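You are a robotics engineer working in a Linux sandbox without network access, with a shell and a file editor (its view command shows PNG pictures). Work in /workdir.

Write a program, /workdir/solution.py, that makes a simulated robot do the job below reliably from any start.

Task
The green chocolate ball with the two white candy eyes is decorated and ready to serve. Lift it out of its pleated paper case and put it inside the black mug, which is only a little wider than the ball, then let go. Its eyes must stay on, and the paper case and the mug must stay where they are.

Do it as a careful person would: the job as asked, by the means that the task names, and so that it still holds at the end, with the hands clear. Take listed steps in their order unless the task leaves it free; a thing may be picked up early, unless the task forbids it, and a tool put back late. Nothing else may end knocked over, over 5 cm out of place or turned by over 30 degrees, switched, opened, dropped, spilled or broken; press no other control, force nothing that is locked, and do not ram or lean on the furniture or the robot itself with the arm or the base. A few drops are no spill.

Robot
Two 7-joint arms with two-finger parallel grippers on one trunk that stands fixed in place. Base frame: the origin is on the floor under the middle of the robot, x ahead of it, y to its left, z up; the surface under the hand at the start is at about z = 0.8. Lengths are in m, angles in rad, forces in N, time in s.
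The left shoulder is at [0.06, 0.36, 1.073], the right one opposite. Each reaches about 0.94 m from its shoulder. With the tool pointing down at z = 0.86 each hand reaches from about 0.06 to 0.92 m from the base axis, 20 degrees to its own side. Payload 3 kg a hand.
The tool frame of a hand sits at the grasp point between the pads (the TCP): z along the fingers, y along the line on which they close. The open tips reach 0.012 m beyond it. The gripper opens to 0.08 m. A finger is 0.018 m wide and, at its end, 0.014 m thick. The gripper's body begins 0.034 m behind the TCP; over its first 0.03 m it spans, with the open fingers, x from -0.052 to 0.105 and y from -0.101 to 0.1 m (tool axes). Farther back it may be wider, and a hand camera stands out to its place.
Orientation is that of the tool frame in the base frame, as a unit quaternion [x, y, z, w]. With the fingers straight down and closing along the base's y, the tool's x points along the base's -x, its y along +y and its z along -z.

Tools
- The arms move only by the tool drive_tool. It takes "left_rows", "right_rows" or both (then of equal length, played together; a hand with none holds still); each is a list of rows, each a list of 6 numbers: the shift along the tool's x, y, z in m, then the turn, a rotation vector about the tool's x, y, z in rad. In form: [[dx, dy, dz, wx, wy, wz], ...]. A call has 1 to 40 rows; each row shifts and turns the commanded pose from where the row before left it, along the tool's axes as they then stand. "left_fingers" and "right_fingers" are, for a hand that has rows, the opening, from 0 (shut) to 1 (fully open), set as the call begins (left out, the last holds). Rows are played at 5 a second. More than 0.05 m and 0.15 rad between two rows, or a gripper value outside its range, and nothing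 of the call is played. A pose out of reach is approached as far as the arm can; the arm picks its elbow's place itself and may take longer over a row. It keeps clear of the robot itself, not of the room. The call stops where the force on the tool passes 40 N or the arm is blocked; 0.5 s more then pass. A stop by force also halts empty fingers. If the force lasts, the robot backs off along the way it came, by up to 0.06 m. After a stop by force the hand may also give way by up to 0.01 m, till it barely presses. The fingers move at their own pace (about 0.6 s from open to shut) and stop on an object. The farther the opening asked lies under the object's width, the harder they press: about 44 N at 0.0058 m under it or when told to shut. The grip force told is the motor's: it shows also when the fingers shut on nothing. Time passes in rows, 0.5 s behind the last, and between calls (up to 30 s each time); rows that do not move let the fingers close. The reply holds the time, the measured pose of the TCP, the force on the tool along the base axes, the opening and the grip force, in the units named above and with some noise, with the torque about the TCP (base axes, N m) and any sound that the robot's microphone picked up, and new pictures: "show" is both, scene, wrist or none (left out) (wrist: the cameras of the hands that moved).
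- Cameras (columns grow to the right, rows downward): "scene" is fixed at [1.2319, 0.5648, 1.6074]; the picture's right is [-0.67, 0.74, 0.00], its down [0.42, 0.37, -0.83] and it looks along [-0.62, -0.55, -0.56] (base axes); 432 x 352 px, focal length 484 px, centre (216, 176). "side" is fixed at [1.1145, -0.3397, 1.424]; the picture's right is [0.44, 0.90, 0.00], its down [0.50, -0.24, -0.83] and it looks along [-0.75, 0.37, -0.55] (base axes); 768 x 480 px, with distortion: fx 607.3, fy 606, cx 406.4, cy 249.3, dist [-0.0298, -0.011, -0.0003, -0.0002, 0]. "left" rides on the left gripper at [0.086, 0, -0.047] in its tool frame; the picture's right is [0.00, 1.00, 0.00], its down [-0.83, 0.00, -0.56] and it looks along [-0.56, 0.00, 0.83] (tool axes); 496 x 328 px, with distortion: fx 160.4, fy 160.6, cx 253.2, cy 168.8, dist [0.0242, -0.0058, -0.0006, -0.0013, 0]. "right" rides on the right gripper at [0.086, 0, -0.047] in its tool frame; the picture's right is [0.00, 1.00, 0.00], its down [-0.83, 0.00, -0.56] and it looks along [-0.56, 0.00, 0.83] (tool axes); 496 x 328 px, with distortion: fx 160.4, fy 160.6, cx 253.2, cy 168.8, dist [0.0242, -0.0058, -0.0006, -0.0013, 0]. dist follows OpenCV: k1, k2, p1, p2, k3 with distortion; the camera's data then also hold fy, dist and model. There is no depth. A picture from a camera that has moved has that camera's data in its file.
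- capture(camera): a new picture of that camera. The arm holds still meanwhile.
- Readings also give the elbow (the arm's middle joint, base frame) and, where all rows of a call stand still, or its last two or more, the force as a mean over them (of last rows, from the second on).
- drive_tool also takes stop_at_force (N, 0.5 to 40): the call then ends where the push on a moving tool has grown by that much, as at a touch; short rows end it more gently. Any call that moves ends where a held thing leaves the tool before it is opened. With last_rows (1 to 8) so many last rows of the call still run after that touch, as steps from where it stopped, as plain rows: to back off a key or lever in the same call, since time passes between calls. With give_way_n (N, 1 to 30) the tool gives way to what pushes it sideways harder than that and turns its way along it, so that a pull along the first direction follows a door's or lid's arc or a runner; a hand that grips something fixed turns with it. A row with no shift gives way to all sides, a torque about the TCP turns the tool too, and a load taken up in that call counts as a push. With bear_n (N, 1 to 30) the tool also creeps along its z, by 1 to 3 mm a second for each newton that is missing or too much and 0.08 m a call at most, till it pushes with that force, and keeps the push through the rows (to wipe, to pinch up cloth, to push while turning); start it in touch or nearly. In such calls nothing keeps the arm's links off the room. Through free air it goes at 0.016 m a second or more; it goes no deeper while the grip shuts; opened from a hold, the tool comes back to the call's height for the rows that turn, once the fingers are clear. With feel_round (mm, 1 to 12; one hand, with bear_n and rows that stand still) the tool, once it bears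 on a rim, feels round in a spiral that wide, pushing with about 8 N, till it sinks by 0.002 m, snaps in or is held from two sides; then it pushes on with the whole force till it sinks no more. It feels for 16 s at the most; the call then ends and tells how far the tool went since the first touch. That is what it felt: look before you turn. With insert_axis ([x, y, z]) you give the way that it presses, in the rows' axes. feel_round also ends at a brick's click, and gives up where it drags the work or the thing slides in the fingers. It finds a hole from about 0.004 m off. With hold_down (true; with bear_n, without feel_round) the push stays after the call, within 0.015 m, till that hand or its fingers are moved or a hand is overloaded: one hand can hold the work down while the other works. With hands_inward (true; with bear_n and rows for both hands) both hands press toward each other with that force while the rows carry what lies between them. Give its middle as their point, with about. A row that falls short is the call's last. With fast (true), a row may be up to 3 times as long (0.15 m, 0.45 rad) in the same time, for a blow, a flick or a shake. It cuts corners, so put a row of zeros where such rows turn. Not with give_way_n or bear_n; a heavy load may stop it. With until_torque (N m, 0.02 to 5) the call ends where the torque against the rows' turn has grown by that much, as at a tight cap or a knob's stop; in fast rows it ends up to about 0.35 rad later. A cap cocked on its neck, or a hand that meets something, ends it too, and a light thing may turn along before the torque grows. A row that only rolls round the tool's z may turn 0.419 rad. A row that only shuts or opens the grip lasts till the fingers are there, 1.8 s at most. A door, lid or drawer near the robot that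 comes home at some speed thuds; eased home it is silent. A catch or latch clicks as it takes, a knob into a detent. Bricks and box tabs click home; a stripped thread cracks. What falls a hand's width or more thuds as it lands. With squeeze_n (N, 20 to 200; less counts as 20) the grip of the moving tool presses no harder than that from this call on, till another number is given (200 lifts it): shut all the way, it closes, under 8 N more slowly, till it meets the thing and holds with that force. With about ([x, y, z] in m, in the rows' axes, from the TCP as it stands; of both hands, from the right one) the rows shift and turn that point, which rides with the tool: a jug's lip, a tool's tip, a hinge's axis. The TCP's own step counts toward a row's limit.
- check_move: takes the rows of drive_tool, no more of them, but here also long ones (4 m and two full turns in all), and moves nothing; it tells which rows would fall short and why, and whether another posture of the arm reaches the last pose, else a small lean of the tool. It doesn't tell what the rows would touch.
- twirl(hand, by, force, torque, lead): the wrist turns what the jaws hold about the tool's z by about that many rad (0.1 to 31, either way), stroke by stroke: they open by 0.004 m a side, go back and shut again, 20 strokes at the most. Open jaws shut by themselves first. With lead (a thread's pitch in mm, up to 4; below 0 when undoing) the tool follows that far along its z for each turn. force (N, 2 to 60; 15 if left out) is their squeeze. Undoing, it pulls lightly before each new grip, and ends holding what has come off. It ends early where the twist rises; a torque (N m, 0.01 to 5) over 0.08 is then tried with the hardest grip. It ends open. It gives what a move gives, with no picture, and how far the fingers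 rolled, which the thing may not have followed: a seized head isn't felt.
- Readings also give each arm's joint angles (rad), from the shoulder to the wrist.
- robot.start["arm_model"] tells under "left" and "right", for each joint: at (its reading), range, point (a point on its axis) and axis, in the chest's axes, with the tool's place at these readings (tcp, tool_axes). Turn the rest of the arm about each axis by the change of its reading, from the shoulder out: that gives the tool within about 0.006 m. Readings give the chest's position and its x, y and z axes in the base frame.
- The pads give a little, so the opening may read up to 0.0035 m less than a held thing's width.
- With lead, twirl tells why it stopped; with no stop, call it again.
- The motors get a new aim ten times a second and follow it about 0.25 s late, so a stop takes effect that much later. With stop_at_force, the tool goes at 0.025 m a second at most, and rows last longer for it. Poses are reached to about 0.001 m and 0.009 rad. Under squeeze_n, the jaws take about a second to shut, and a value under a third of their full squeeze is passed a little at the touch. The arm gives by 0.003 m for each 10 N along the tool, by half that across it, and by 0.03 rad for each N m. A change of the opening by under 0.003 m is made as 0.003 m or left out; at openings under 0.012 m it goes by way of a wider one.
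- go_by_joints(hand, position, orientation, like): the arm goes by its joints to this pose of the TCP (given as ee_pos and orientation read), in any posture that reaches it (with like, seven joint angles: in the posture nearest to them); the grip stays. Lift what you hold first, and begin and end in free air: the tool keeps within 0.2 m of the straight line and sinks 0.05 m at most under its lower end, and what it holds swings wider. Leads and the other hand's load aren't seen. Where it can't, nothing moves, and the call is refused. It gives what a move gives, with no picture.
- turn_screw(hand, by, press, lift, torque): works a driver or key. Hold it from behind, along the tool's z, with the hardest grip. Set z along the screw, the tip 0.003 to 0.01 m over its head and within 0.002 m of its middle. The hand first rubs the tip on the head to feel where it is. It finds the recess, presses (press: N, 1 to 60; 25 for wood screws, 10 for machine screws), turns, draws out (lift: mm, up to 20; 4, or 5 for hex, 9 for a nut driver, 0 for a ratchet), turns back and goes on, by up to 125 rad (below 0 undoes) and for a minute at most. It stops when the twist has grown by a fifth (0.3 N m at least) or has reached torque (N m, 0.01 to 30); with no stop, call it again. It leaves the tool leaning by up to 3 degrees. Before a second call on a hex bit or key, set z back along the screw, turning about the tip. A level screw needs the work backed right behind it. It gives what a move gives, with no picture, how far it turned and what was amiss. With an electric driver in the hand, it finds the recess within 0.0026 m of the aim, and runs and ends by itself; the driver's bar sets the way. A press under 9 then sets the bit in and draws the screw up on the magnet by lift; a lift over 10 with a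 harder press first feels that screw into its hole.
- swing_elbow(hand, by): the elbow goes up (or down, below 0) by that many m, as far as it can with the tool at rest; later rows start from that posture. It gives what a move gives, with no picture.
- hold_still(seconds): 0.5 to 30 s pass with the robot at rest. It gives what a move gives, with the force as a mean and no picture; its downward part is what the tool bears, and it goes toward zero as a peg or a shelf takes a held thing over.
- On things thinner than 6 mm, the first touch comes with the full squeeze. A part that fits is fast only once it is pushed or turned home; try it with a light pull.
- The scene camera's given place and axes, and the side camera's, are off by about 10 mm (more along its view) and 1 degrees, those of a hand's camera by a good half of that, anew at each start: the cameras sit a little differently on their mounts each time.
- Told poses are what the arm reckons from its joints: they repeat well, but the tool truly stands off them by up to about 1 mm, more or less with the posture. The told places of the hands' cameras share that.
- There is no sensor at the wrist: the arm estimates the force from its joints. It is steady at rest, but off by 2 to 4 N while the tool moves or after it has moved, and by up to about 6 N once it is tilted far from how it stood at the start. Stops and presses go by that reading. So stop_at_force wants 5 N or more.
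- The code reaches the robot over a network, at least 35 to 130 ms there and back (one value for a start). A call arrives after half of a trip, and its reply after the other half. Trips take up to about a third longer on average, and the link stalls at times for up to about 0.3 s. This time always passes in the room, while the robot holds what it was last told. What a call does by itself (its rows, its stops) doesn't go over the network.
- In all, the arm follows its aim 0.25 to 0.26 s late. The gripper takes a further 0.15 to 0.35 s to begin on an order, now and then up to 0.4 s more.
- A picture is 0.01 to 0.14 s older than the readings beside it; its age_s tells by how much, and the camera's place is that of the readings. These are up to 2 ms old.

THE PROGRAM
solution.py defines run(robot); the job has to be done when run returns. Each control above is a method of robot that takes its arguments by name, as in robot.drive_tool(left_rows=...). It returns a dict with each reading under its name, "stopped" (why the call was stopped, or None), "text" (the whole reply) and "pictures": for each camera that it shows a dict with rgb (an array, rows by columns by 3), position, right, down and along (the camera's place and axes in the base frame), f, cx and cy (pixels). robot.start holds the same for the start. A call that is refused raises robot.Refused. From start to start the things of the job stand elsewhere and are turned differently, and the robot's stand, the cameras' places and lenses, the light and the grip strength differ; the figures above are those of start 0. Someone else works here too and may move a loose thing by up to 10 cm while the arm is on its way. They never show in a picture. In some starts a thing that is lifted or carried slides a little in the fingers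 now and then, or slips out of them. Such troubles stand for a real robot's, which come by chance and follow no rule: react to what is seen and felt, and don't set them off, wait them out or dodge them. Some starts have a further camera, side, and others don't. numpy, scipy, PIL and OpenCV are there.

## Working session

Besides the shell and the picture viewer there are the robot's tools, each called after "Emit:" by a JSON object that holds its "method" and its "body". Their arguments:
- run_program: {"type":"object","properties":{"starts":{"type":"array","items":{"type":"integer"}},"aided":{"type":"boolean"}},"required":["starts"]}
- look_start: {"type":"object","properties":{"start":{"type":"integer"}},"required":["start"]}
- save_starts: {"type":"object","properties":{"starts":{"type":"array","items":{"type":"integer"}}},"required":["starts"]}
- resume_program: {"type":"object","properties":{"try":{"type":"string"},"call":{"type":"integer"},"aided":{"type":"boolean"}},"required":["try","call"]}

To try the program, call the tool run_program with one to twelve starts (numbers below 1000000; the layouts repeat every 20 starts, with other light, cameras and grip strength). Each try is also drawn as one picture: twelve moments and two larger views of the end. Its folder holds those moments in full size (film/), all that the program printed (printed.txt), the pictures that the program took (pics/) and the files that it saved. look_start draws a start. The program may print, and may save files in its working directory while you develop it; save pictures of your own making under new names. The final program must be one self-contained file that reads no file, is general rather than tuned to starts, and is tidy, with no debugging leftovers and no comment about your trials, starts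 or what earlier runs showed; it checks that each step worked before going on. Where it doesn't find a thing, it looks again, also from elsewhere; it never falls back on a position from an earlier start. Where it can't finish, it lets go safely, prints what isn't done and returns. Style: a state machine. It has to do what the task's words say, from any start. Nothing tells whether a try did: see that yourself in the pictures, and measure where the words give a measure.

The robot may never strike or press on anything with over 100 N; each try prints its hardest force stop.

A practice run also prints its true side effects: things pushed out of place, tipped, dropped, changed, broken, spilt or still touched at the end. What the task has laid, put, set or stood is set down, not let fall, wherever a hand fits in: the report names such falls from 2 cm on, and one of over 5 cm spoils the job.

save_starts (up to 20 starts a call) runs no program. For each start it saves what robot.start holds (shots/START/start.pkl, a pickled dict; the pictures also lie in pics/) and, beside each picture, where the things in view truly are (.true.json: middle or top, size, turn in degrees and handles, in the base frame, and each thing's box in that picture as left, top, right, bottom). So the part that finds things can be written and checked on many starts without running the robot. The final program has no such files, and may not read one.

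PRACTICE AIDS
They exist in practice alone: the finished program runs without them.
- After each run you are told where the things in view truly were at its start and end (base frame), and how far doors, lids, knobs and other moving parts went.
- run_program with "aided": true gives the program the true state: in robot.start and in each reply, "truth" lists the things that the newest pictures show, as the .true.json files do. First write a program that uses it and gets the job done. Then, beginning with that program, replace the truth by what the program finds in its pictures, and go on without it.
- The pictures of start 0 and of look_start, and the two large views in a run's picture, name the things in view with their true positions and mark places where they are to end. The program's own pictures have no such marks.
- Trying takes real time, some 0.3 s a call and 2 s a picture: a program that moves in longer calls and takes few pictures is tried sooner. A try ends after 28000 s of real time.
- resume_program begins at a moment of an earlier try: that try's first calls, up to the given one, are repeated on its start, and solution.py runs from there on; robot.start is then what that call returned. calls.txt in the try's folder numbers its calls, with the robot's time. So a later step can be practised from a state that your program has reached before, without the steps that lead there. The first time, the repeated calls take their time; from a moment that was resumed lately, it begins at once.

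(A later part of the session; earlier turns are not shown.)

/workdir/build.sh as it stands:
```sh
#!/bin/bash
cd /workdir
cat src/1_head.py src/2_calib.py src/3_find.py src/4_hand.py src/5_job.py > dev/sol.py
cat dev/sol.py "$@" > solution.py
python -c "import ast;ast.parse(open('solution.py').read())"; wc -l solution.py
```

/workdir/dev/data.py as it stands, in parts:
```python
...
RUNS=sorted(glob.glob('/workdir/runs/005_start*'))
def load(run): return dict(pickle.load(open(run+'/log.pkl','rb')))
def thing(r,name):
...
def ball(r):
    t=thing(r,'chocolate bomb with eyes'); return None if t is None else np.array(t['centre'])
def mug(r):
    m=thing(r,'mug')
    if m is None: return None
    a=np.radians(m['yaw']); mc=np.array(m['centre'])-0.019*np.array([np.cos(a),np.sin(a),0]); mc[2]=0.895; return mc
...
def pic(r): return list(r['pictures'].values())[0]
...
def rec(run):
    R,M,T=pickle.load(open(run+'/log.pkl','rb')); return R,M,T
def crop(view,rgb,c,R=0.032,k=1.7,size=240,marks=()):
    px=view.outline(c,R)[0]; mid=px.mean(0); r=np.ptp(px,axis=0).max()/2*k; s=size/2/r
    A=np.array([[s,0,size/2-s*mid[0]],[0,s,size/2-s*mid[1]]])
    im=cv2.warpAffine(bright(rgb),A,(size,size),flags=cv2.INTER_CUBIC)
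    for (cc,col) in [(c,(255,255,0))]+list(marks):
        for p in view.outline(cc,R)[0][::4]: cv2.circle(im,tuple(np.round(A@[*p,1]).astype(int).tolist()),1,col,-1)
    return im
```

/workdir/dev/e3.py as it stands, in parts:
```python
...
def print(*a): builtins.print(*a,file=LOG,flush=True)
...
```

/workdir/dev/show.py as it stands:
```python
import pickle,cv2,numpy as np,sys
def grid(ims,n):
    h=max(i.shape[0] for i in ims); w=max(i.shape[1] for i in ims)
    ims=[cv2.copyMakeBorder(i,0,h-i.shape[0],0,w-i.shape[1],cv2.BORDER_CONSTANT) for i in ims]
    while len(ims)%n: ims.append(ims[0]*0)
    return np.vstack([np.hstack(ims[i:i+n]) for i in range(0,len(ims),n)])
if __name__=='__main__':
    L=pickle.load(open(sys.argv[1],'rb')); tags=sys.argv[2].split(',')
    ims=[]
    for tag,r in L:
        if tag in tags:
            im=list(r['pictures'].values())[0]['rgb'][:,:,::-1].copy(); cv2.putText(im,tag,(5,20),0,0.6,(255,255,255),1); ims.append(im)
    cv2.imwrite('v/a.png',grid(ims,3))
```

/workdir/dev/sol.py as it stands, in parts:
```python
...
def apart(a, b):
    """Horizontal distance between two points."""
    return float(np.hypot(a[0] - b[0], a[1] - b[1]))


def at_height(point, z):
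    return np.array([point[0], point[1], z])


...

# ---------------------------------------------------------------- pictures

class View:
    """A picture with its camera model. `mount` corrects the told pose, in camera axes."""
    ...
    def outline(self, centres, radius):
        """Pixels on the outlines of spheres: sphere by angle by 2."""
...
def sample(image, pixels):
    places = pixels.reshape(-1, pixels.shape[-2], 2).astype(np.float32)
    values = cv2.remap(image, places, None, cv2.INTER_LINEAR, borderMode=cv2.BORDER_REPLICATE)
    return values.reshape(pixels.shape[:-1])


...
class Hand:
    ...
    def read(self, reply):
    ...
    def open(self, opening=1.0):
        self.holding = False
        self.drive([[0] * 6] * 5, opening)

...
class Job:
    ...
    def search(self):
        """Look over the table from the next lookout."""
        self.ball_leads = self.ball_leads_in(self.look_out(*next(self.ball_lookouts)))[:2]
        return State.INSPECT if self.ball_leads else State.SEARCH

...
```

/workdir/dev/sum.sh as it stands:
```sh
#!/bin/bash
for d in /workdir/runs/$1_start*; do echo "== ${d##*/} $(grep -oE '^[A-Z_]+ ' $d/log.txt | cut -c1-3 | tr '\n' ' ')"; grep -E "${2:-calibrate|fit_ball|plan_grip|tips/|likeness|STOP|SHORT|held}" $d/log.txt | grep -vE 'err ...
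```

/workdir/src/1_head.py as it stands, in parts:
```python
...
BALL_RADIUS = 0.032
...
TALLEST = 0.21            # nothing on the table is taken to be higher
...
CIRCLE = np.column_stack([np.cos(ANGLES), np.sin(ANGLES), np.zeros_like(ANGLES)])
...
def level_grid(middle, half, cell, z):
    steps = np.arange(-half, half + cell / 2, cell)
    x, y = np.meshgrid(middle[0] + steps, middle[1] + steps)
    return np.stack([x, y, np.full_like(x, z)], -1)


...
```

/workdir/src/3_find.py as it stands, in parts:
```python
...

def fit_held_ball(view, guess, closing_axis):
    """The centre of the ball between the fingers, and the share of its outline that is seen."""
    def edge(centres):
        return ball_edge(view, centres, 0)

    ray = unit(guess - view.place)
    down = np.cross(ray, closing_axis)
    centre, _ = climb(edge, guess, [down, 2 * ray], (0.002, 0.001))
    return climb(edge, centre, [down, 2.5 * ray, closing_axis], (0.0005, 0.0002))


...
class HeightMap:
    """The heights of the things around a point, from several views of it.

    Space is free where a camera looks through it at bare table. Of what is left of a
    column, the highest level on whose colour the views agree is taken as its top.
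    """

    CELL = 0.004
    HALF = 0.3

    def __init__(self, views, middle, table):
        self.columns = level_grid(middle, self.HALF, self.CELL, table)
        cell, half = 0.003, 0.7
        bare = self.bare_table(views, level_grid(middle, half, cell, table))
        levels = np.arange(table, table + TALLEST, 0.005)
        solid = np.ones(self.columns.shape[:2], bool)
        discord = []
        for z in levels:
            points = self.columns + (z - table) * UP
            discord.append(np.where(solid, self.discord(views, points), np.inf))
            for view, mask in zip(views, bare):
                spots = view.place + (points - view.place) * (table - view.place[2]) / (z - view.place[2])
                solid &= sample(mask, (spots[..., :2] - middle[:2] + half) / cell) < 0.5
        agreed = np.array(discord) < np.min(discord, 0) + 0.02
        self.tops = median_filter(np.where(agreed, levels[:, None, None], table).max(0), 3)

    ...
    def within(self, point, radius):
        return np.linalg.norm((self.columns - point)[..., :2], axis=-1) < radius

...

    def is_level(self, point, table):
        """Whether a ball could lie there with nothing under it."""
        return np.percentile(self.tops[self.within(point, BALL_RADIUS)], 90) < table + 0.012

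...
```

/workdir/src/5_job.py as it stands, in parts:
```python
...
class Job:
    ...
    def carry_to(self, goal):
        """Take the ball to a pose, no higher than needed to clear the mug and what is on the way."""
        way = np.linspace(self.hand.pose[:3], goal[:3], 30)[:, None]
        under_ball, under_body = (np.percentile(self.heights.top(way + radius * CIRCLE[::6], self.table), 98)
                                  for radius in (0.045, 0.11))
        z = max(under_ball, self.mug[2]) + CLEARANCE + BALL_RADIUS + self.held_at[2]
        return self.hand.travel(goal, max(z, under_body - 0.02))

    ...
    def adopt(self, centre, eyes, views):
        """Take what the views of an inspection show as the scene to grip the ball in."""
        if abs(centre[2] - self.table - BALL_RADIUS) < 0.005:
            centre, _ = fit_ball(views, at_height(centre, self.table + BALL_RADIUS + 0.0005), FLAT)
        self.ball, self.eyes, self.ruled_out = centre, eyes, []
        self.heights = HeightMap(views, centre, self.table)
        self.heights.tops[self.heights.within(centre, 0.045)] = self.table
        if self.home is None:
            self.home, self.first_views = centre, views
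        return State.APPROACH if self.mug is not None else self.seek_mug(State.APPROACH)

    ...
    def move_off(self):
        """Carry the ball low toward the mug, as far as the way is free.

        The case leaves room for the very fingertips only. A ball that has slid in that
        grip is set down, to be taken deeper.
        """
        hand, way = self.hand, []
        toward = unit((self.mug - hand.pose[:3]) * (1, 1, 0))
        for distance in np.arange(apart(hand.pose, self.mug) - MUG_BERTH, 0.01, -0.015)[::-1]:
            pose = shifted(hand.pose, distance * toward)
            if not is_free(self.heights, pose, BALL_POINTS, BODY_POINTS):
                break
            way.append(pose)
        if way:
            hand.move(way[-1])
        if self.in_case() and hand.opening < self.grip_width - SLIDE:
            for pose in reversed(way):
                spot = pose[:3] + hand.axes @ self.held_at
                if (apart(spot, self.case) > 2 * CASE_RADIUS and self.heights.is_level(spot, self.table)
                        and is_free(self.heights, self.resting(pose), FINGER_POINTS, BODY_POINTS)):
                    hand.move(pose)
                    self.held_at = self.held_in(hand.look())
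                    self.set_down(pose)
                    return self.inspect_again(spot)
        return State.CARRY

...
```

View /workdir/v/maps.png

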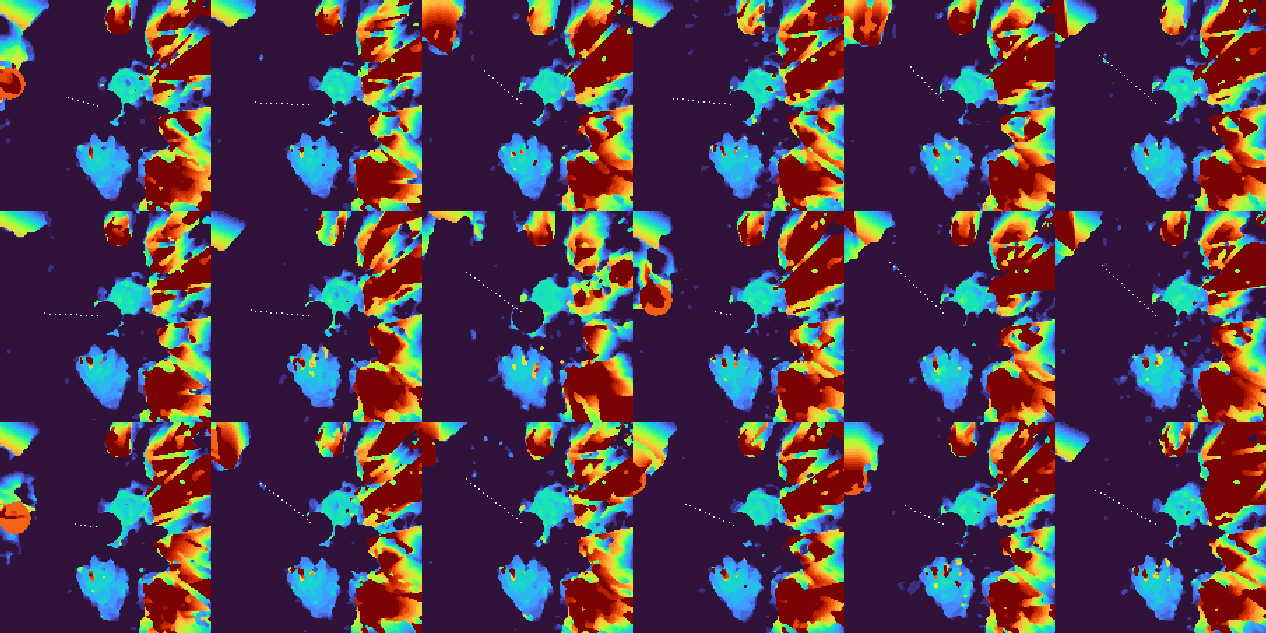

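```bash
cd /workdir; python - <<'E'
def sub(path, old, new):
    s=open(path).read(); assert s.count(old)==1,(path,old,s.count(old)); open(path,'w').write(s.replace(old,new))
F,J='src/3_find.py','src/5_job.py'
sub(F,'''    HALF = 0.3
''','''    HALF = 0.3
    SHARP = 0.22      # farther from the middle, the map errs on the high side
''')
sub(F,'''        self.columns = level_grid(middle, self.HALF, self.CELL, table)
''','''        self.middle, self.table = middle, table
        self.columns = level_grid(middle, self.HALF, self.CELL, table)
''')
s=open(F).read()
a=s.index('    def is_level(')
s=s[:a]+'''    def clear(self, point, radius):
        self.tops[self.within(point, radius)] = self.table

    def is_level(self, point):
        """Whether a ball could lie there with nothing under it."""
        return np.percentile(self.tops[self.within(point, BALL_RADIUS)], 90) < self.table + 0.012

    def top(self, points):
        """The height of what stands under each point; nothing is known to be free outside the map."""
        cells = np.round((points - self.columns[0, 0])[..., :2] / self.CELL).astype(int)
        inside = np.all((cells >= 0) & (cells < len(self.tops)), -1)
        cells = np.clip(cells, 0, len(self.tops) - 1)
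        return np.where(inside, self.tops[cells[..., 1], cells[..., 0]], self.table + TALLEST)

    def highest(self, points):
        """The height of the tallest thing that the sharp part of the map has under the points."""
        sharp = np.linalg.norm((points - self.middle)[..., :2], axis=-1) < self.SHARP
        return np.percentile(np.where(sharp, self.top(points), self.table), 98)
'''
open(F,'w').write(s)
sub(J,'''        under_ball, under_body = (np.percentile(self.heights.top(way + radius * CIRCLE[::6], self.table), 98)
                                  for radius in (0.045, 0.11))
''','''        under_ball, under_body = (self.heights.highest(way + radius * CIRCLE[::6]) for radius in (0.045, 0.11))
''')
sub(J,'self.heights.tops[self.heights.within(centre, 0.045)] = self.table','self.heights.clear(centre, 0.045)')
sub(J,'self.heights.is_level(spot, self.table)','self.heights.is_level(spot)')
E
./build.sh dev/harness.py
```

```text
1156 solution.py
```

Emit:
{"method": "run_program", "body": {"starts": [44,47,53,56,58,59,60,61], "aided": true}}

```text
start 44: the program ran to its end; ended at 265 s after 128 calls; force stops 0; side effects: none; picture: runs/012_start44/film.png
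truly, at the start (base frame, m): chocolate bomb with eyes middle [0.811, 0.053, 0.833], turned -90.0 degrees; mug middle [0.552, -0.179, 0.847], turned -118.0 degrees; round piping nozzle middle [0.672, -0.394, 0.814], turned -4.0 degrees; left eye of the bomb middle [0.805, 0.06, 0.866], turned -79.0 degrees; short flameless candle middle [0.848, -0.188, 0.875], turned -50.0 degrees; right eye of the bomb middle [0.813, 0.044, 0.866], turned -116.0 degrees; grass piping nozzle middle [0.751, -0.394, 0.814], turned -177.0 degrees; skeleton hand ornament middle [0.798, 0.218, 0.821], turned -90.0 degrees; round-tip piping bag middle [0.669, -0.488, 0.82]; paper case of the bomb with eyes middle [0.812, 0.05, 0.815], turned -70.0 degrees
truly, at the end (base frame, m): chocolate bomb with eyes middle [0.561, -0.164, 0.839], turned -104.0 degrees; mug middle [0.552, -0.179, 0.847], turned -118.0 degrees; right eye of the bomb middle [0.56, -0.173, 0.872], turned -130.0 degrees; left eye of the bomb middle [0.557, -0.156, 0.872], turned -93.0 degrees; round piping nozzle middle [0.672, -0.394, 0.814], turned -4.0 degrees
Not done: the ball with the eyes was not found.

start 47: the program ran to its end; ended at 97 s after 54 calls; force stops 0; side effects: none; picture: runs/012_start47/film.png
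truly, at the start (base frame, m): chocolate bomb with eyes middle [0.762, 0.053, 0.833], turned -90.0 degrees; mug middle [0.416, -0.251, 0.847], turned -111.0 degrees; left eye of the bomb middle [0.756, 0.059, 0.866], turned -79.0 degrees; right eye of the bomb middle [0.763, 0.043, 0.866], turned -116.0 degrees; paper case of the bomb with eyes middle [0.762, 0.05, 0.815], turned -70.0 degrees; skeleton hand ornament middle [0.748, 0.217, 0.821], turned -90.0 degrees; bat stopper middle [0.909, 0.003, 0.934], turned -95.0 degrees; food brush middle [0.833, 0.02, 0.842], turned -111.0 degrees; small bowl middle [0.817, -0.006, 0.82], turned -90.0 degrees; string lights middle [0.861, 0.078, 0.81]; round piping nozzle middle [0.622, -0.394, 0.814], turned -4.0 degrees; tall flameless candle middle [0.959, 0.115, 0.895], turned -90.0 degrees; skull stopper middle [0.906, -0.122, 0.945], turned -108.0 degrees; potion bottle middle [0.909, 0.003, 0.858], turned -95.0 degrees; lace cloth middle [0.887, 0.08, 0.8], its own corners [[0.588, 0.48, 0.8], [0.588, -0.32, 0.8], [1.185, -0.32, 0.8], [1.185, 0.48, 0.8]], 100% lying open; resin skull middle [0.934, 0.262, 0.875], turned -50.0 degrees
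truly, at the end (base frame, m): chocolate bomb with eyes middle [0.423, -0.234, 0.839], turned -119.0 degrees; mug middle [0.416, -0.251, 0.847], turned -111.0 degrees; right eye of the bomb middle [0.42, -0.243, 0.872], turned -145.0 degrees; left eye of the bomb middle [0.421, -0.225, 0.872], turned -108.0 degrees; round piping nozzle middle [0.622, -0.394, 0.814], turned -4.0 degrees; round-tip piping bag middle [0.619, -0.488, 0.82]; grass piping nozzle middle [0.701, -0.394, 0.814], turned -177.0 degrees; grass-tip piping bag middle [0.702, -0.488, 0.821]; short flameless candle middle [0.798, -0.188, 0.875], turned -50.0 degrees; eye dish middle [0.805, -0.41, 0.807], turned -90.0 degrees
The ball is in the mug.

start 53: the program ran to its end; ended at 54 s after 30 calls; force stops 0; side effects: none; picture: runs/012_start53/film.png
truly, at the start (base frame, m): chocolate bomb with eyes middle [0.812, 0.053, 0.833], turned -90.0 degrees; mug middle [0.57, 0.03, 0.847], turned 15.0 degrees; short flameless candle middle [0.848, -0.188, 0.875], turned -50.0 degrees; round piping nozzle middle [0.672, -0.394, 0.814], turned -4.0 degrees; right eye of the bomb middle [0.813, 0.043, 0.866], turned -116.0 degrees; left eye of the bomb middle [0.806, 0.059, 0.866], turned -79.0 degrees; grass piping nozzle middle [0.751, -0.394, 0.814], turned -177.0 degrees; skeleton hand ornament middle [0.798, 0.217, 0.821], turned -90.0 degrees; skull stopper middle [0.956, -0.122, 0.945], turned -108.0 degrees
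truly, at the end (base frame, m): chocolate bomb with eyes middle [0.551, 0.026, 0.839], turned -121.0 degrees; mug middle [0.57, 0.03, 0.847], turned 15.0 degrees; right eye of the bomb middle [0.527, 0.026, 0.864], turned -133.0 degrees; left eye of the bomb middle [0.531, 0.044, 0.86], turned -121.0 degrees; paper case of the bomb with eyes middle [0.812, 0.052, 0.815], turned -70.0 degrees; food brush middle [0.883, 0.02, 0.842], turned -111.0 degrees; short flameless candle middle [0.848, -0.188, 0.875], turned -50.0 degrees; small bowl middle [0.867, -0.006, 0.82], turned -90.0 degrees; bat stopper middle [0.959, 0.003, 0.934], turned -95.0 degrees; skull stopper middle [0.956, -0.122, 0.945], turned -108.0 degrees; skeleton hand ornament middle [0.798, 0.217, 0.821], turned -90.0 degrees; string lights middle [0.911, 0.078, 0.81]; potion bottle middle [0.959, 0.003, 0.858], turned -95.0 degrees; potion bottle middle [0.956, -0.122, 0.864], turned -108.0 degrees; lace cloth middle [0.937, 0.08, 0.8], its own corners [[0.638, 0.48, 0.8], [0.638, -0.32, 0.8], [1.235, -0.32, 0.8], [1.235, 0.48, 0.8]], 100% lying open
The ball is in the mug.

start 56: the program ran to its end; ended at 54 s after 30 calls; force stops 0; side effects: none; picture: runs/012_start56/film.png
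truly, at the start (base frame, m): chocolate bomb with eyes middle [0.762, 0.103, 0.833], turned -90.0 degrees; mug middle [0.468, -0.047, 0.847], turned -33.0 degrees; left eye of the bomb middle [0.756, 0.109, 0.866], turned -79.0 degrees; round piping nozzle middle [0.622, -0.344, 0.814], turned -4.0 degrees; right eye of the bomb middle [0.763, 0.093, 0.866], turned -116.0 degrees; skeleton hand ornament middle [0.748, 0.267, 0.821], turned -90.0 degrees; short flameless candle middle [0.798, -0.138, 0.875], turned -50.0 degrees; grass piping nozzle middle [0.701, -0.344, 0.814], turned -177.0 degrees; round-tip piping bag middle [0.619, -0.438, 0.82]; paper case of the bomb with eyes middle [0.762, 0.1, 0.815], turned -70.0 degrees; grass-tip piping bag middle [0.702, -0.438, 0.821]
truly, at the end (base frame, m): chocolate bomb with eyes middle [0.454, -0.039, 0.839], turned -124.0 degrees; mug middle [0.468, -0.047, 0.847], turned -33.0 degrees; right eye of the bomb middle [0.45, -0.047, 0.872], turned -150.0 degrees; left eye of the bomb middle [0.452, -0.03, 0.872], turned -113.0 degrees; short flameless candle middle [0.798, -0.138, 0.875], turned -50.0 degrees; round piping nozzle middle [0.622, -0.344, 0.814], turned -4.0 degrees; paper case of the bomb with eyes middle [0.762, 0.102, 0.815], turned -70.0 degrees; grass piping nozzle middle [0.701, -0.344, 0.814], turned -177.0 degrees; small bowl middle [0.817, 0.044, 0.82], turned -90.0 degrees; food brush middle [0.833, 0.07, 0.842], turned -111.0 degrees; skull stopper middle [0.906, -0.072, 0.945], turned -108.0 degrees; round-tip piping bag middle [0.619, -0.438, 0.82]; bat stopper middle [0.909, 0.053, 0.934], turned -95.0 degrees
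The ball is in the mug.

start 58: the program ran to its end; ended at 54 s after 30 calls; force stops 0; side effects: none; picture: runs/012_start58/film.png
truly, at the start (base frame, m): chocolate bomb with eyes middle [0.761, 0.003, 0.833], turned -90.0 degrees; mug middle [0.382, -0.215, 0.847], turned -157.0 degrees; round piping nozzle middle [0.622, -0.444, 0.814], turned -4.0 degrees; short flameless candle middle [0.798, -0.238, 0.875], turned -50.0 degrees; grass piping nozzle middle [0.701, -0.444, 0.814], turned -177.0 degrees; round-tip piping bag middle [0.619, -0.538, 0.82]; grass-tip piping bag middle [0.702, -0.538, 0.821]; skull stopper middle [0.906, -0.172, 0.945], turned -108.0 degrees
truly, at the end (base frame, m): chocolate bomb with eyes middle [0.397, -0.209, 0.839], turned -70.0 degrees; mug middle [0.382, -0.215, 0.847], turned -157.0 degrees; right eye of the bomb middle [0.402, -0.217, 0.872], turned -96.0 degrees; left eye of the bomb middle [0.39, -0.204, 0.872], turned -59.0 degrees; round piping nozzle middle [0.622, -0.444, 0.814], turned -4.0 degrees; grass piping nozzle middle [0.701, -0.444, 0.814], turned -177.0 degrees; round-tip piping bag middle [0.619, -0.538, 0.82]; short flameless candle middle [0.798, -0.238, 0.875], turned -50.0 degrees
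truly, parts that move: string lights switch slides from -12 (shut) to 0 (open) mm: -0 at the start, -0 to -0 on the way, -0 at the end
The ball is in the mug.

start 59: the program ran to its end; ended at 54 s after 30 calls; force stops 0; side effects: none; picture: runs/012_start59/film.png
truly, at the start (base frame, m): chocolate bomb with eyes middle [0.811, 0.003, 0.833], turned -90.0 degrees; mug middle [0.482, 0.024, 0.847], turned 111.0 degrees; skeleton hand ornament middle [0.798, 0.168, 0.821], turned -90.0 degrees; remote off button middle [0.716, 0.52, 0.815], slid to -0.0 (shut 0.0, open 0.002)
truly, at the end (base frame, m): chocolate bomb with eyes middle [0.488, 0.005, 0.839], turned -78.0 degrees; mug middle [0.482, 0.024, 0.847], turned 111.0 degrees; right eye of the bomb middle [0.492, -0.004, 0.872], turned -104.0 degrees; left eye of the bomb middle [0.481, 0.01, 0.872], turned -67.0 degrees; paper case of the bomb with eyes middle [0.811, 0.001, 0.815], turned -70.0 degrees; food brush middle [0.883, -0.03, 0.842], turned -111.0 degrees; small bowl middle [0.867, -0.056, 0.82], turned -90.0 degrees; short flameless candle middle [0.848, -0.238, 0.875], turned -50.0 degrees; skeleton hand ornament middle [0.798, 0.168, 0.821], turned -90.0 degrees; bat stopper middle [0.959, -0.047, 0.934], turned -95.0 degrees; string lights middle [0.911, 0.028, 0.81]
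truly, parts that move: remote off button slides from 0 (shut) to 2 (open) mm: -0 at the start, -0 to -0 on the way, -0 at the end
The ball is in the mug.

start 60: the program ran to its end; ended at 97 s after 53 calls; force stops 0; side effects: none; picture: runs/012_start60/film.png
truly, at the start (base frame, m): chocolate bomb with eyes middle [0.762, 0.053, 0.833], turned -90.0 degrees; mug middle [0.509, -0.055, 0.847], turned -176.0 degrees; short flameless candle middle [0.798, -0.188, 0.875], turned -50.0 degrees; round piping nozzle middle [0.622, -0.394, 0.814], turned -4.0 degrees; grass piping nozzle middle [0.701, -0.394, 0.814], turned -177.0 degrees; round-tip piping bag middle [0.619, -0.488, 0.82]; skeleton hand ornament middle [0.748, 0.217, 0.821], turned -90.0 degrees; skull stopper middle [0.906, -0.122, 0.945], turned -108.0 degrees; grass-tip piping bag middle [0.702, -0.488, 0.821]; left eye of the bomb middle [0.756, 0.059, 0.866], turned -79.0 degrees; eye dish middle [0.805, -0.41, 0.807], turned -90.0 degrees; right eye of the bomb middle [0.763, 0.043, 0.866], turned -116.0 degrees
truly, at the end (base frame, m): chocolate bomb with eyes middle [0.528, -0.055, 0.839], turned -140.0 degrees; mug middle [0.509, -0.055, 0.847], turned -176.0 degrees; left eye of the bomb middle [0.52, -0.069, 0.869], turned -124.0 degrees; right eye of the bomb middle [0.516, -0.082, 0.857], turned -177.0 degrees; short flameless candle middle [0.798, -0.188, 0.875], turned -50.0 degrees; paper case of the bomb with eyes middle [0.762, 0.05, 0.815], turned -70.0 degrees; food brush middle [0.833, 0.02, 0.842], turned -111.0 degrees; small bowl middle [0.817, -0.006, 0.82], turned -90.0 degrees; bat stopper middle [0.909, 0.003, 0.934], turned -95.0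 degrees; potion bottle middle [0.906, -0.122, 0.864], turned -108.0 degrees; round piping nozzle middle [0.622, -0.394, 0.814], turned -4.0 degrees; potion bottle middle [0.909, 0.003, 0.858], turned -95.0 degrees; grass piping nozzle middle [0.701, -0.394, 0.814], turned -177.0 degrees; string lights middle [0.861, 0.078, 0.81]; lace cloth middle [0.887, 0.08, 0.8], its own corners [[0.588, 0.48, 0.8], [0.588, -0.32, 0.8], [1.185, -0.32, 0.8], [1.185, 0.48, 0.8]], 100% lying open; skeleton hand ornament middle [0.748, 0.217, 0.821], turned -90.0 degrees
The ball is in the mug.

start 61: the program ran to its end; ended at 52 s after 30 calls; force stops 0; side effects: none; picture: runs/012_start61/film.png
truly, at the start (base frame, m): chocolate bomb with eyes middle [0.812, 0.053, 0.833], turned -90.0 degrees; mug middle [0.551, 0.01, 0.847], turned -8.0 degrees; short flameless candle middle [0.848, -0.188, 0.875], turned -50.0 degrees; round piping nozzle middle [0.672, -0.394, 0.814], turned -4.0 degrees; grass piping nozzle middle [0.751, -0.394, 0.814], turned -177.0 degrees; round-tip piping bag middle [0.669, -0.488, 0.82]; skull stopper middle [0.956, -0.122, 0.945], turned -108.0 degrees
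truly, at the end (base frame, m): chocolate bomb with eyes middle [0.533, 0.014, 0.839], turned -85.0 degrees; mug middle [0.55, 0.011, 0.847], turned -8.0 degrees; right eye of the bomb middle [0.52, 0.024, 0.869], turned -102.0 degrees; left eye of the bomb middle [0.512, 0.034, 0.856], turned -78.0 degrees; paper case of the bomb with eyes middle [0.811, 0.05, 0.815], turned -70.0 degrees; short flameless candle middle [0.848, -0.188, 0.875], turned -50.0 degrees; food brush middle [0.883, 0.02, 0.842], turned -111.0 degrees; small bowl middle [0.867, -0.006, 0.82], turned -90.0 degrees; bat stopper middle [0.959, 0.003, 0.934], turned -95.0 degrees; skull stopper middle [0.956, -0.122, 0.945], turned -108.0 degrees; skeleton hand ornament middle [0.798, 0.217, 0.821], turned -90.0 degrees; string lights middle [0.911, 0.078, 0.81]; potion bottle middle [0.959, 0.003, 0.858], turned -95.0 degrees; potion bottle middle [0.956, -0.122, 0.864], turned -108.0 degrees; lace cloth middle [0.937, 0.08, 0.8], its own corners [[0.638, 0.48, 0.8], [0.638, -0.32, 0.8], [1.235, -0.32, 0.8], [1.235, 0.48, 0.8]], 100% lying open
The ball is in the mug.
```

```bash
cd /workdir; dev/sum.sh 012 "plan_grip|tips/|likeness|STOP|SHORT|held|is_green|MOVE_OFF|^CARRY|carry z|fit_lip" 1100 | sed -E 's/the held thing left the tool; the commanded pose is now the measured one/OUT/g; s/fit_held_ball/H/g'
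```

```text
== 012_start44 SEA INS FIN APP GRI LIF MOV INS APP GRI LIF MOV CAR LOW REL CHE INS SEA SEA SEA SEA SEA SEA INS SEA SEA SEA SEA SEA SEA SEA SEA SEA SEA SEA SEA SEA SEA SEA SEA SEA GIV END 
plan_grip left off [-1. 1.1 12.5] turn -0.45 lean 0.08 -0.09|LIFT open 0.0619 tips/ball [ 3.1 -0.6 1.1]|H 0.69 off [-3.6 4.7 6. ] err [-1.8 3.3 6.6]|case_likeness 0.70|MOVE_OFF t=43 left [808.8 57.6 897.6] open 0.0619 |H 0.79 off [ 0.2 1.2 -5.6] err [ 0.8 -0.5 -1.1]|plan_grip left off [0. 0. 7.] turn -0.00 lean -0.00 0.00|LIFT open 0.0622 tips/ball [ 0.4 1.4 -5.3]|H 0.77 off [1. 0.5 1.7] err [0.4 0.5 0.1]|MOVE_OFF t=88 left [691.4 -46. 893.4] open 0.0619 |CARRY t=88 left [691.4 -46. 893.4] open 0.0619 |carry z 0.956|fit_lip 0.46 moved [-0.3 1.1] err [-0.4 -0.3]|H 0.68 off [0.2 0.5 0.5] err [-0.1 0.5 -0.8]|RELEASE open 0.0619 tips/mug [-0.2 -1.3 2. ]|is_green False|
== 012_start47 SEA INS FIN APP GRI LIF MOV CAR REC CHE INS APP GRI LIF MOV CAR LOW REL CHE END 
plan_grip left off [ 0. 0. 11.5] turn 0.30 lean -0.00 0.00|LIFT open 0.0619 tips/ball [ 0.4 0.3 -1. ]|H 0.76 off [-1. 1.1 -0.8] err [-0.2 1. 0.8]|case_likeness 0.81|MOVE_OFF t=41 left [762.8 52.9 896.6] open 0.0618 |CARRY t=44 left [ 578.7 -101.6 896. ] open 0.0618 |carry z 0.957|STOP stopped in row 7 (left hand): OUT thud 45.7|is_green False|plan_grip left off [0. 0. 7.] turn 0.15 lean -0.00 0.00|LIFT open 0.0621 tips/ball [ 1.1 1. -5. ]|H 0.75 off [-0.6 1.8 6.2] err [-0.4 1. 0.7]|MOVE_OFF t=86 left [ 576.2 -105.8 891.5] open 0.0621 |CARRY t=87 left [ 557.4 -121.4 891.8] open 0.0621 |carry z 0.965|fit_lip 0.65 moved [ 0.1 -0.3] err [ 0.4 -1.1]|H 0.77 off [1.2 0.9 5.5] err [1.2 0.6 0.3]|RELEASE open 0.0621 tips/mug [ 0.9 -1.4 0.6]|is_green True|
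== 012_start53 SEA INS FIN APP GRI LIF MOV CAR LOW REL CHE END 
plan_grip left off [-1.5 0.1 12.5] turn 0.30 lean 0.12 -0.01|LIFT open 0.062 tips/ball [ 0.3 2.5 -0.8]|H 0.74 off [-1.6 0.8 2. ] err [-0.9 1.1 0.5]|case_likeness 0.67|MOVE_OFF t=42 left [805.3 56.4 897.4] open 0.062 |CARRY t=44 left [727.2 47. 897.6] open 0.0618 |carry z 0.954|fit_lip 0.48 moved [-0.2 0.6] err [1.8 1.4]|H 0.64 off [0.1 1.1 0.1] err [0.9 0.3 0.3]|RELEASE open 0.0618 tips/mug [3.5 0. 0.4]|is_green True|
== 012_start56 SEA INS FIN APP GRI LIF MOV CAR LOW REL CHE END 
plan_grip left off [ 0. 0. 11.5] turn 0.15 lean -0.00 0.00|LIFT open 0.0619 tips/ball [ 1. 2.5 -1.1]|H 0.77 off [-0.7 1.1 2.1] err [0.5 0.5 0.9]|case_likeness 0.60|MOVE_OFF t=42 left [763.2 104.4 896.8] open 0.0619 |CARRY t=44 left [612.8 35.3 894.7] open 0.0619 |carry z 0.955|fit_lip 0.56 moved [-0.5 0.4] err [ 1.6 -0.2]|H 0.73 off [-1.4 1.8 1.6] err [-0.3 1.2 0.3]|RELEASE open 0.0619 tips/mug [ 2.4 -2.3 0.5]|is_green True|
== 012_start58 SEA INS FIN APP GRI LIF MOV CAR LOW REL CHE END 
plan_grip left off [ 0. -0. 11.5] turn -0.90 lean -0.00 0.00|LIFT open 0.0619 tips/ball [ 0.5 -0.9 -0.7]|H 0.76 off [0.6 0.8 1.2] err [0.3 0.2 0.5]|case_likeness 0.88|MOVE_OFF t=41 left [761.7 2.4 898.3] open 0.0619 |CARRY t=44 left [ 574.3 -104.9 898.7] open 0.0619 |carry z 0.957|fit_lip 0.51 moved [-0.2 -0.1] err [-1.6 -0.1]|H 0.79 off [-0. 0.3 2.4] err [0.5 0.5 0.9]|RELEASE open 0.0619 tips/mug [-1.3 -1. 1.8]|is_green True|
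== 012_start59 SEA INS FIN APP GRI LIF MOV CAR LOW REL CHE END 
plan_grip left off [-2. 2.5 13.3] turn -0.45 lean 0.15 -0.19|LIFT open 0.0619 tips/ball [ 3.6 -0.1 1.9]|H 0.78 off [-0.3 1.9 -1. ] err [1.4 0.9 0.3]|case_likeness 0.64|MOVE_OFF t=43 left [803.8 15.2 897. ] open 0.0619 |CARRY t=45 left [664.5 12.2 898.4] open 0.0619 |carry z 0.958|fit_lip 0.42 moved [0.1 0.4] err [-0. 1.1]|H 0.77 off [ 0.4 -0.6 -2.5] err [ 1.8 -1.5 -2.1]|RELEASE open 0.0619 tips/mug [0.5 0.2 2. ]|is_green True|
== 012_start60 SEA INS FIN APP GRI LIF MOV INS APP GRI LIF MOV CAR LOW REL CHE END 
plan_grip left off [ 0. -0. 11.5] turn -0.45 lean -0.00 0.00|LIFT open 0.0621 tips/ball [ 3.1 -1. -2.2]|H 0.70 off [ 0. 2.6 -3.9] err [ 2.1 0.7 -0.4]|case_likeness 0.79|MOVE_OFF t=42 left [766.1 53.2 895.5] open 0.0615 |H 0.72 off [-0.3 2.2 -3.9] err [ 1.7 0.1 -0.6]|STOP stopped in row 5 (left hand): the force on the tool changed by as much as was asked; the commanded pose now lies on the row's line, as far along as the tool got None 47.0|SHORT [688.4 18.1 846.6] [ 0. -0.1 1.2 0. 0. 0. ]|plan_grip left off [0. 0. 7.] turn 0.60 lean -0.00 -0.00|LIFT open 0.0621 tips/ball [ 1.8 -0.6 -7.1]|H 0.72 off [ 0.1 1.7 -0.9] err [ 1.9 1.2 -1.2]|MOVE_OFF t=87 left [688.7 18.4 891.7] open 0.0618 |CARRY t=87 left [688.7 18.4 891.7] open 0.0618 |carry z 0.977|fit_lip 0.63 moved [-0.1 0.5] err [0.9 0.1]|H 0.69 off [-0.1 1.7 -1. ] err [ 0.6 1.4 -0.4]|RELEASE open 0.0618 tips/mug [ 2.3 -0.8 0.8]|is_green True|
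== 012_start61 SEA INS FIN APP GRI LIF MOV CAR LOW REL CHE END 
plan_grip left off [-0.8 1.3 12.5] turn -0.60 lean 0.07 -0.10|LIFT open 0.0619 tips/ball [0. 0.6 1.3]|H 0.75 off [1. 0.5 0.3] err [1.1 1.5 1.6]|case_likeness 0.81|MOVE_OFF t=41 left [808.3 61.2 898.3] open 0.0619 |CARRY t=43 left [706.1 43.6 898.6] open 0.0619 |carry z 0.958|fit_lip 0.47 moved [0.2 0.6] err [1.7 1.8]|H 0.69 off [0.5 0.5 0.6] err [1.3 1.3 1.6]|RELEASE open 0.0619 tips/mug [1.8 1.4 2.4]|is_green True|
```

```bash
cd /workdir/dev; cat > t19.py <<'E'
from data import *
from sol import *
ims=[]
for run in sorted(glob.glob('/workdir/runs/00[6789]_start*')+glob.glob('/workdir/runs/012_start*')):
    if not os.path.exists(run+'/log.pkl'): continue
    R,M,T=rec(run)
    for s,r in R:
        if s!='CHECK' or mug(r) is None: continue
        side=list(r['pictures'])[0]; v=View(pic(r),M[side]); m=mug(r); b=ball(r)
        inside = b is not None and apart(b,m)<0.01 and b[2]<0.845
        c=at_height(m,0.84)
        px=np.concatenate([v.outline(c,k*BALL_RADIUS) for k in (0.2,0.4,0.6,0.8)])
        g=sample(v.green,px); l=sample(v.light,px)
        rgb=pic(r)['rgb'].astype(np.float32); mean=[sample(rgb[...,i].copy(),px).mean() for i in range(3)]
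        print(run[-11:],int(inside),'g75 %.3f g50 %.3f g90 %.3f l50 %.2f l90 %.2f'%(np.percentile(g,75),np.percentile(g,50),np.percentile(g,90),np.median(l),np.percentile(l,90)),np.array(mean))
        im=crop(v,pic(r)['rgb'],c,k=2.2,size=160); cv2.putText(im,f'{run[-11:-8]}/{run[-2:]} {int(inside)}',(2,12),0,0.45,(255,255,255),1); ims.append(im)
while len(ims)%9: ims.append(ims[0]*0)
cv2.imwrite('/workdir/v/chk.png',np.vstack([np.hstack(ims[i:i+9]) for i in range(0,len(ims),9)]))
E
python t19.py | sort -k2,2 -k4,4n; grep -h calibrate ../runs/0{07,08,09,12}*/log.txt | grep -o 'table.*' | cut -c7- | sort | tr '\n' ' '
```

```text
008_start51 0 g75 -0.026 g50 -0.059 g90 0.029 l50 0.21 l90 0.47 [36.2 19.  10.4]
009_start53 0 g75 -0.022 g50 -0.042 g90 -0.012 l50 0.26 l90 0.32 [31.6 14.9  5.7]
009_start53 0 g75 -0.021 g50 -0.044 g90 -0.010 l50 0.25 l90 0.32 [34.  16.3  6.6]
012_start47 0 g75 -0.017 g50 -0.036 g90 0.014 l50 0.33 l90 0.43 [44.8 23.3 10.2]
008_start49 0 g75 -0.015 g50 -0.030 g90 0.020 l50 0.36 l90 0.53 [59.5 32.8 16.6]
009_start53 0 g75 -0.012 g50 -0.027 g90 0.001 l50 0.28 l90 0.35 [38.6 19.3  8.5]
007_start47 0 g75 -0.010 g50 -0.029 g90 0.017 l50 0.32 l90 0.45 [45.  23.6 10.3]
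009_start58 0 g75 -0.007 g50 -0.029 g90 0.020 l50 0.34 l90 0.49 [46.6 25.1 12. ]
009_start58 0 g75 -0.005 g50 -0.026 g90 0.024 l50 0.34 l90 0.50 [50.1 27.3 13.2]
009_start55 0 g75 0.000 g50 -0.039 g90 0.018 l50 0.31 l90 0.47 [44.6 23.4 12.3]
008_start52 0 g75 0.004 g50 -0.058 g90 0.043 l50 0.18 l90 0.50 [33.9 19.1 12. ]
009_start55 0 g75 0.009 g50 -0.030 g90 0.023 l50 0.30 l90 0.49 [48.4 26.2 14.4]
009_start54 0 g75 0.013 g50 -0.031 g90 0.029 l50 0.29 l90 0.47 [45.3 26.4 15.3]
007_start44 0 g75 0.021 g50 -0.052 g90 0.037 l50 0.21 l90 0.50 [30.5 15.9 11.4]
009_start57 0 g75 0.023 g50 -0.022 g90 0.037 l50 0.32 l90 0.61 [45.6 24.6 16. ]
009_start57 0 g75 0.023 g50 -0.035 g90 0.036 l50 0.29 l90 0.60 [45.5 24.5 15.7]
009_start57 0 g75 0.029 g50 -0.017 g90 0.039 l50 0.33 l90 0.60 [45.5 24.9 16.2]
009_start53 0 g75 0.031 g50 0.020 g90 0.037 l50 0.35 l90 0.40 [42.2 24.6 18.4]
009_start53 0 g75 0.033 g50 0.023 g90 0.037 l50 0.35 l90 0.41 [44.5 26.1 19.7]
008_start48 0 g75 0.034 g50 0.011 g90 0.044 l50 0.43 l90 0.65 [53.2 33.9 23.4]
008_start50 0 g75 0.035 g50 0.023 g90 0.042 l50 0.41 l90 0.52 [51.3 29.4 22. ]
007_start46 0 g75 0.039 g50 -0.031 g90 0.054 l50 0.27 l90 0.58 [39.9 22.2 14.3]
008_start43 0 g75 0.040 g50 0.022 g90 0.045 l50 0.41 l90 0.54 [50.8 31.1 20.6]
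009_start56 0 g75 0.041 g50 0.006 g90 0.051 l50 0.38 l90 0.56 [44.7 27.7 18.9]
009_start56 0 g75 0.043 g50 0.007 g90 0.054 l50 0.35 l90 0.55 [43.6 27.  18.3]
009_start56 0 g75 0.045 g50 -0.003 g90 0.051 l50 0.36 l90 0.55 [45.4 28.1 19. ]
009_start56 0 g75 0.047 g50 0.004 g90 0.055 l50 0.36 l90 0.56 [44.2 27.4 18.6]
009_start56 0 g75 0.047 g50 0.011 g90 0.054 l50 0.37 l90 0.58 [48.5 30.4 20.8]
012_start44 1 g75 0.068 g50 0.041 g90 0.096 l50 0.10 l90 0.47 [21.2 13.5  7.6]
008_start50 1 g75 0.085 g50 0.043 g90 0.121 l50 0.09 l90 0.48 [22.2 14.1  8.2]
012_start59 1 g75 0.090 g50 0.040 g90 0.123 l50 0.11 l90 0.44 [25.1 16.2  8.6]
012_start53 1 g75 0.095 g50 0.054 g90 0.120 l50 0.11 l90 0.19 [17.6 11.9  5.8]
007_start44 1 g75 0.099 g50 0.072 g90 0.117 l50 0.11 l90 0.21 [15.8 10.6  5.4]
006_start40 1 g75 0.103 g50 0.049 g90 0.121 l50 0.12 l90 0.52 [31.  20.6 12. ]
012_start58 1 g75 0.128 g50 0.062 g90 0.154 l50 0.22 l90 0.77 [38.6 26.6 12.3]
008_start51 1 g75 0.134 g50 0.071 g90 0.172 l50 0.15 l90 0.55 [30.8 21.5 10.3]
007_start42 1 g75 0.138 g50 0.114 g90 0.153 l50 0.11 l90 0.25 [18.2 14.6  8.2]
007_start46 1 g75 0.140 g50 0.103 g90 0.169 l50 0.14 l90 0.35 [21.6 16.1  8.1]
012_start61 1 g75 0.141 g50 0.109 g90 0.159 l50 0.12 l90 0.32 [23.9 18.6 10.1]
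008_start43 1 g75 0.142 g50 0.069 g90 0.177 l50 0.13 l90 0.54 [27.7 20.5 10.3]
008_start49 1 g75 0.144 g50 0.068 g90 0.184 l50 0.23 l90 0.70 [49. 34. 15.]
012_start56 1 g75 0.144 g50 0.082 g90 0.178 l50 0.16 l90 0.54 [30.6 22.7 11.6]
008_start48 1 g75 0.147 g50 0.094 g90 0.166 l50 0.20 l90 0.68 [33.4 25.7 14.1]
009_start57 1 g75 0.147 g50 0.114 g90 0.163 l50 0.13 l90 0.27 [19.6 14.8  6.8]
012_start47 1 g75 0.148 g50 0.065 g90 0.189 l50 0.21 l90 0.63 [40.9 27.8 11.2]
009_start53 1 g75 0.161 g50 0.112 g90 0.177 l50 0.16 l90 0.25 [19.3 14.2  4.8]
007_start47 1 g75 0.169 g50 0.131 g90 0.181 l50 0.16 l90 0.28 [26.5 20.4  7.4]
009_start56 1 g75 0.169 g50 0.131 g90 0.186 l50 0.15 l90 0.31 [19.9 17.1  8.2]
008_start52 1 g75 0.176 g50 0.147 g90 0.192 l50 0.17 l90 0.26 [28.8 24.4 10.7]
007_start45 1 g75 0.181 g50 0.128 g90 0.211 l50 0.23 l90 0.40 [29.4 23.5 11.8]
006_start41 1 g75 0.186 g50 0.145 g90 0.199 l50 0.16 l90 0.34 [23.9 20.4 11.3]
012_start60 1 g75 0.191 g50 0.152 g90 0.203 l50 0.17 l90 0.33 [31.3 24.9 13. ]
0.7980 0.7984 0.7987 0.7987 0.7990 0.7991 0.7991 0.7992 0.7993 0.7993 0.7994 0.7994 0.7994 0.7998 0.7998 0.8000 0.8000 0.8001 0.8002 0.8002 0.8003 0.8005 0.8005 0.8005 0.8008 0.8009 0.8009 0.8009 0.8012 0.8013 
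```

View /workdir/v/chk.png

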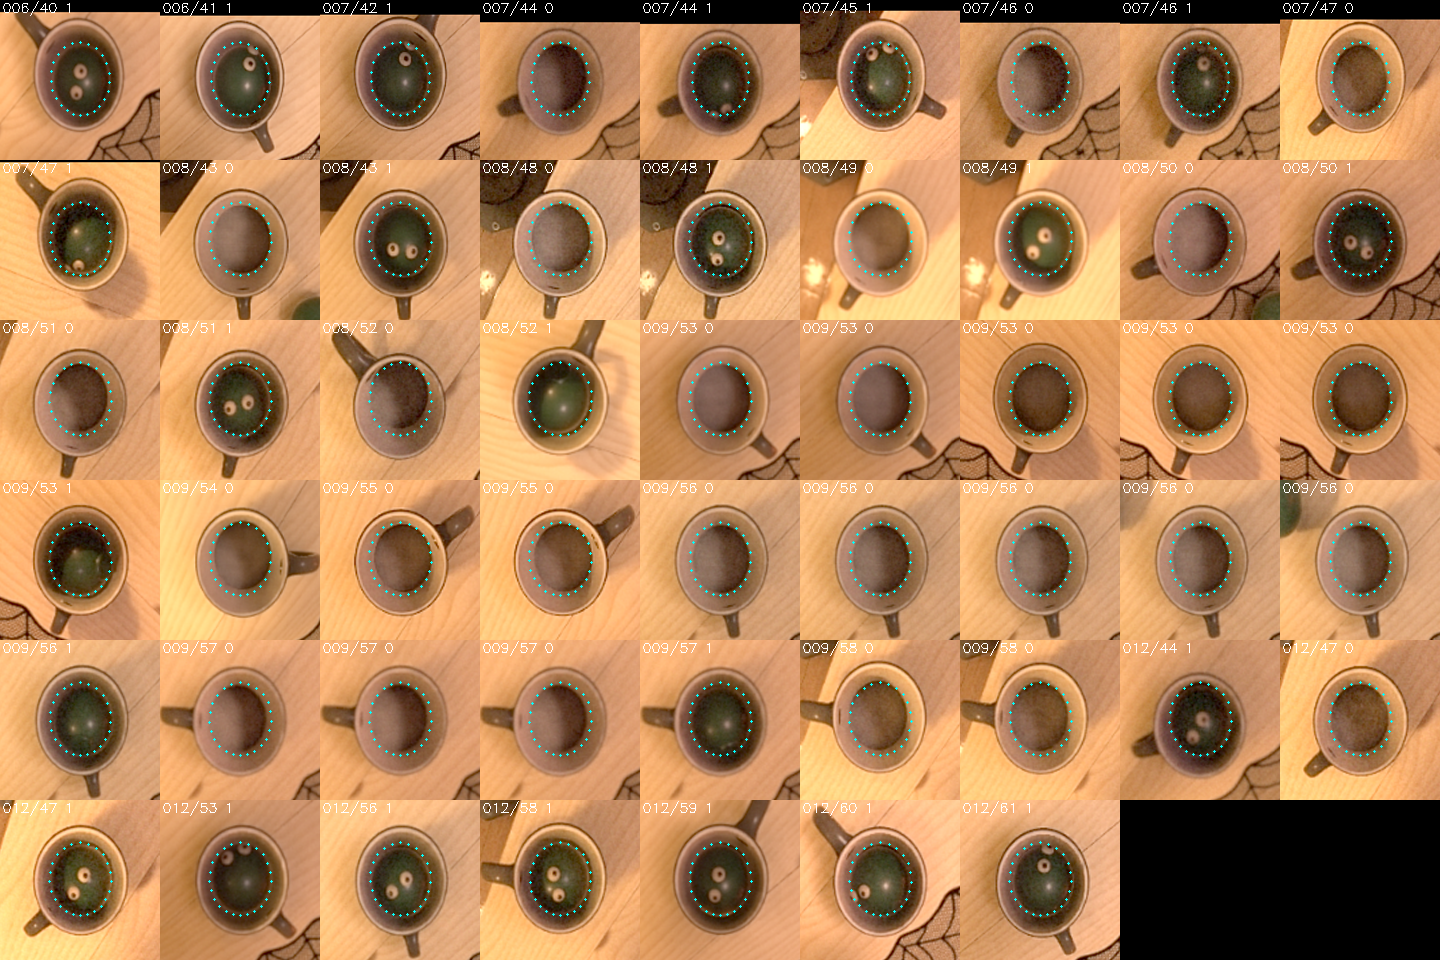

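```bash
cd /workdir; python - <<'E'
import glob,re,numpy as np
rows=[]
for d in sorted(glob.glob('runs/0*_start*/log.txt')):
    s=open(d).read()
    t=re.search(r'table (0\.\d+)',s); l=re.search(r'LIFT.*?\[([^]]*)\].*tips/ball \[([^]]*)\]',s); p=re.search(r'plan_grip \w+ off \[([^]]*)\].*lean (\S+) (\S+)',s)
    if t and l and p:
        told=float(l[1].split()[2]); lean=np.hypot(float(p[2]),float(p[3])); planned=float(p[1].split()[2])-12*np.cos(lean)
        rows.append((d[5:16],(float(t[1])-0.8)*1e3,float(l[2].split()[2]),planned,told-12*np.cos(lean)-833))
for r in rows: print(r[0],np.round(r[1:],1), 'err',round(r[2]-(r[3]-0.5),1))
a=np.array([(r[1],r[2]-(r[3]-0.5)) for r in rows]); print(np.polyfit(a[:,0],a[:,1],1),a.std(0),(a[:,1]-a[:,0]).std())
E
```

```text
006_start40 [-1.1 -1.4 -0.1 -1.4] err -0.8
006_start41 [0.7 1.6 1.1 1.6] err 1.0
007_start42 [-0.6 -0.   2.3 -0. ] err -1.8
007_start43 [1.2 1.1 1.  1.1] err 0.6
007_start44 [0.1 1.3 1.4 1.3] err 0.4
007_start45 [ 0.9  2.9 -0.6  2.9] err 4.0
007_start46 [-0.7  0.  -1.1  0. ] err 1.6
007_start47 [0.  0.2 1.2 0.2] err -0.5
008_start43 [0.8 1.1 0.5 1.1] err 1.1
008_start48 [-1.  -0.6  0.5 -0.6] err -0.6
008_start49 [-0.7 -1.2  0.5 -1.2] err -1.2
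008_start50 [-0.8 -0.1  0.5 -0.1] err -0.1
008_start51 [0.2 0.4 1.  0.4] err -0.1
008_start52 [-0.9  0.7  2.1  0.7] err -0.9
009_start53 [-0.2  0.7  1.6  0.7] err -0.4
009_start54 [0.5 0.  0.5 0. ] err 0.0
009_start55 [-1.3 -1.4  0.5 -1.4] err -1.4
009_start56 [0.2 1.2 0.5 1.2] err 1.2
009_start57 [-0.9 -0.9  0.5 -0.9] err -0.9
009_start58 [0.9 0.2 0.5 0.2] err 0.2
012_start44 [0.5 1.1 0.6 1.1] err 1.0
012_start47 [-0.6 -1.  -0.5 -1. ] err 0.0
012_start53 [-0.6 -0.8  0.6 -0.8] err -0.9
012_start56 [-0.2 -1.1 -0.5 -1.1] err -0.1
012_start58 [ 0.9 -0.7 -0.5 -0.7] err 0.3
012_start59 [0.5 1.9 1.6 1.8] err 0.8
012_start60 [-1.3 -2.2 -0.5 -2.2] err -1.2
012_start61 [1.3 1.3 0.6 1.3] err 1.2
[0.99548712 0.16777771] [0.78710915 1.15912649] 0.8541810257092447
```

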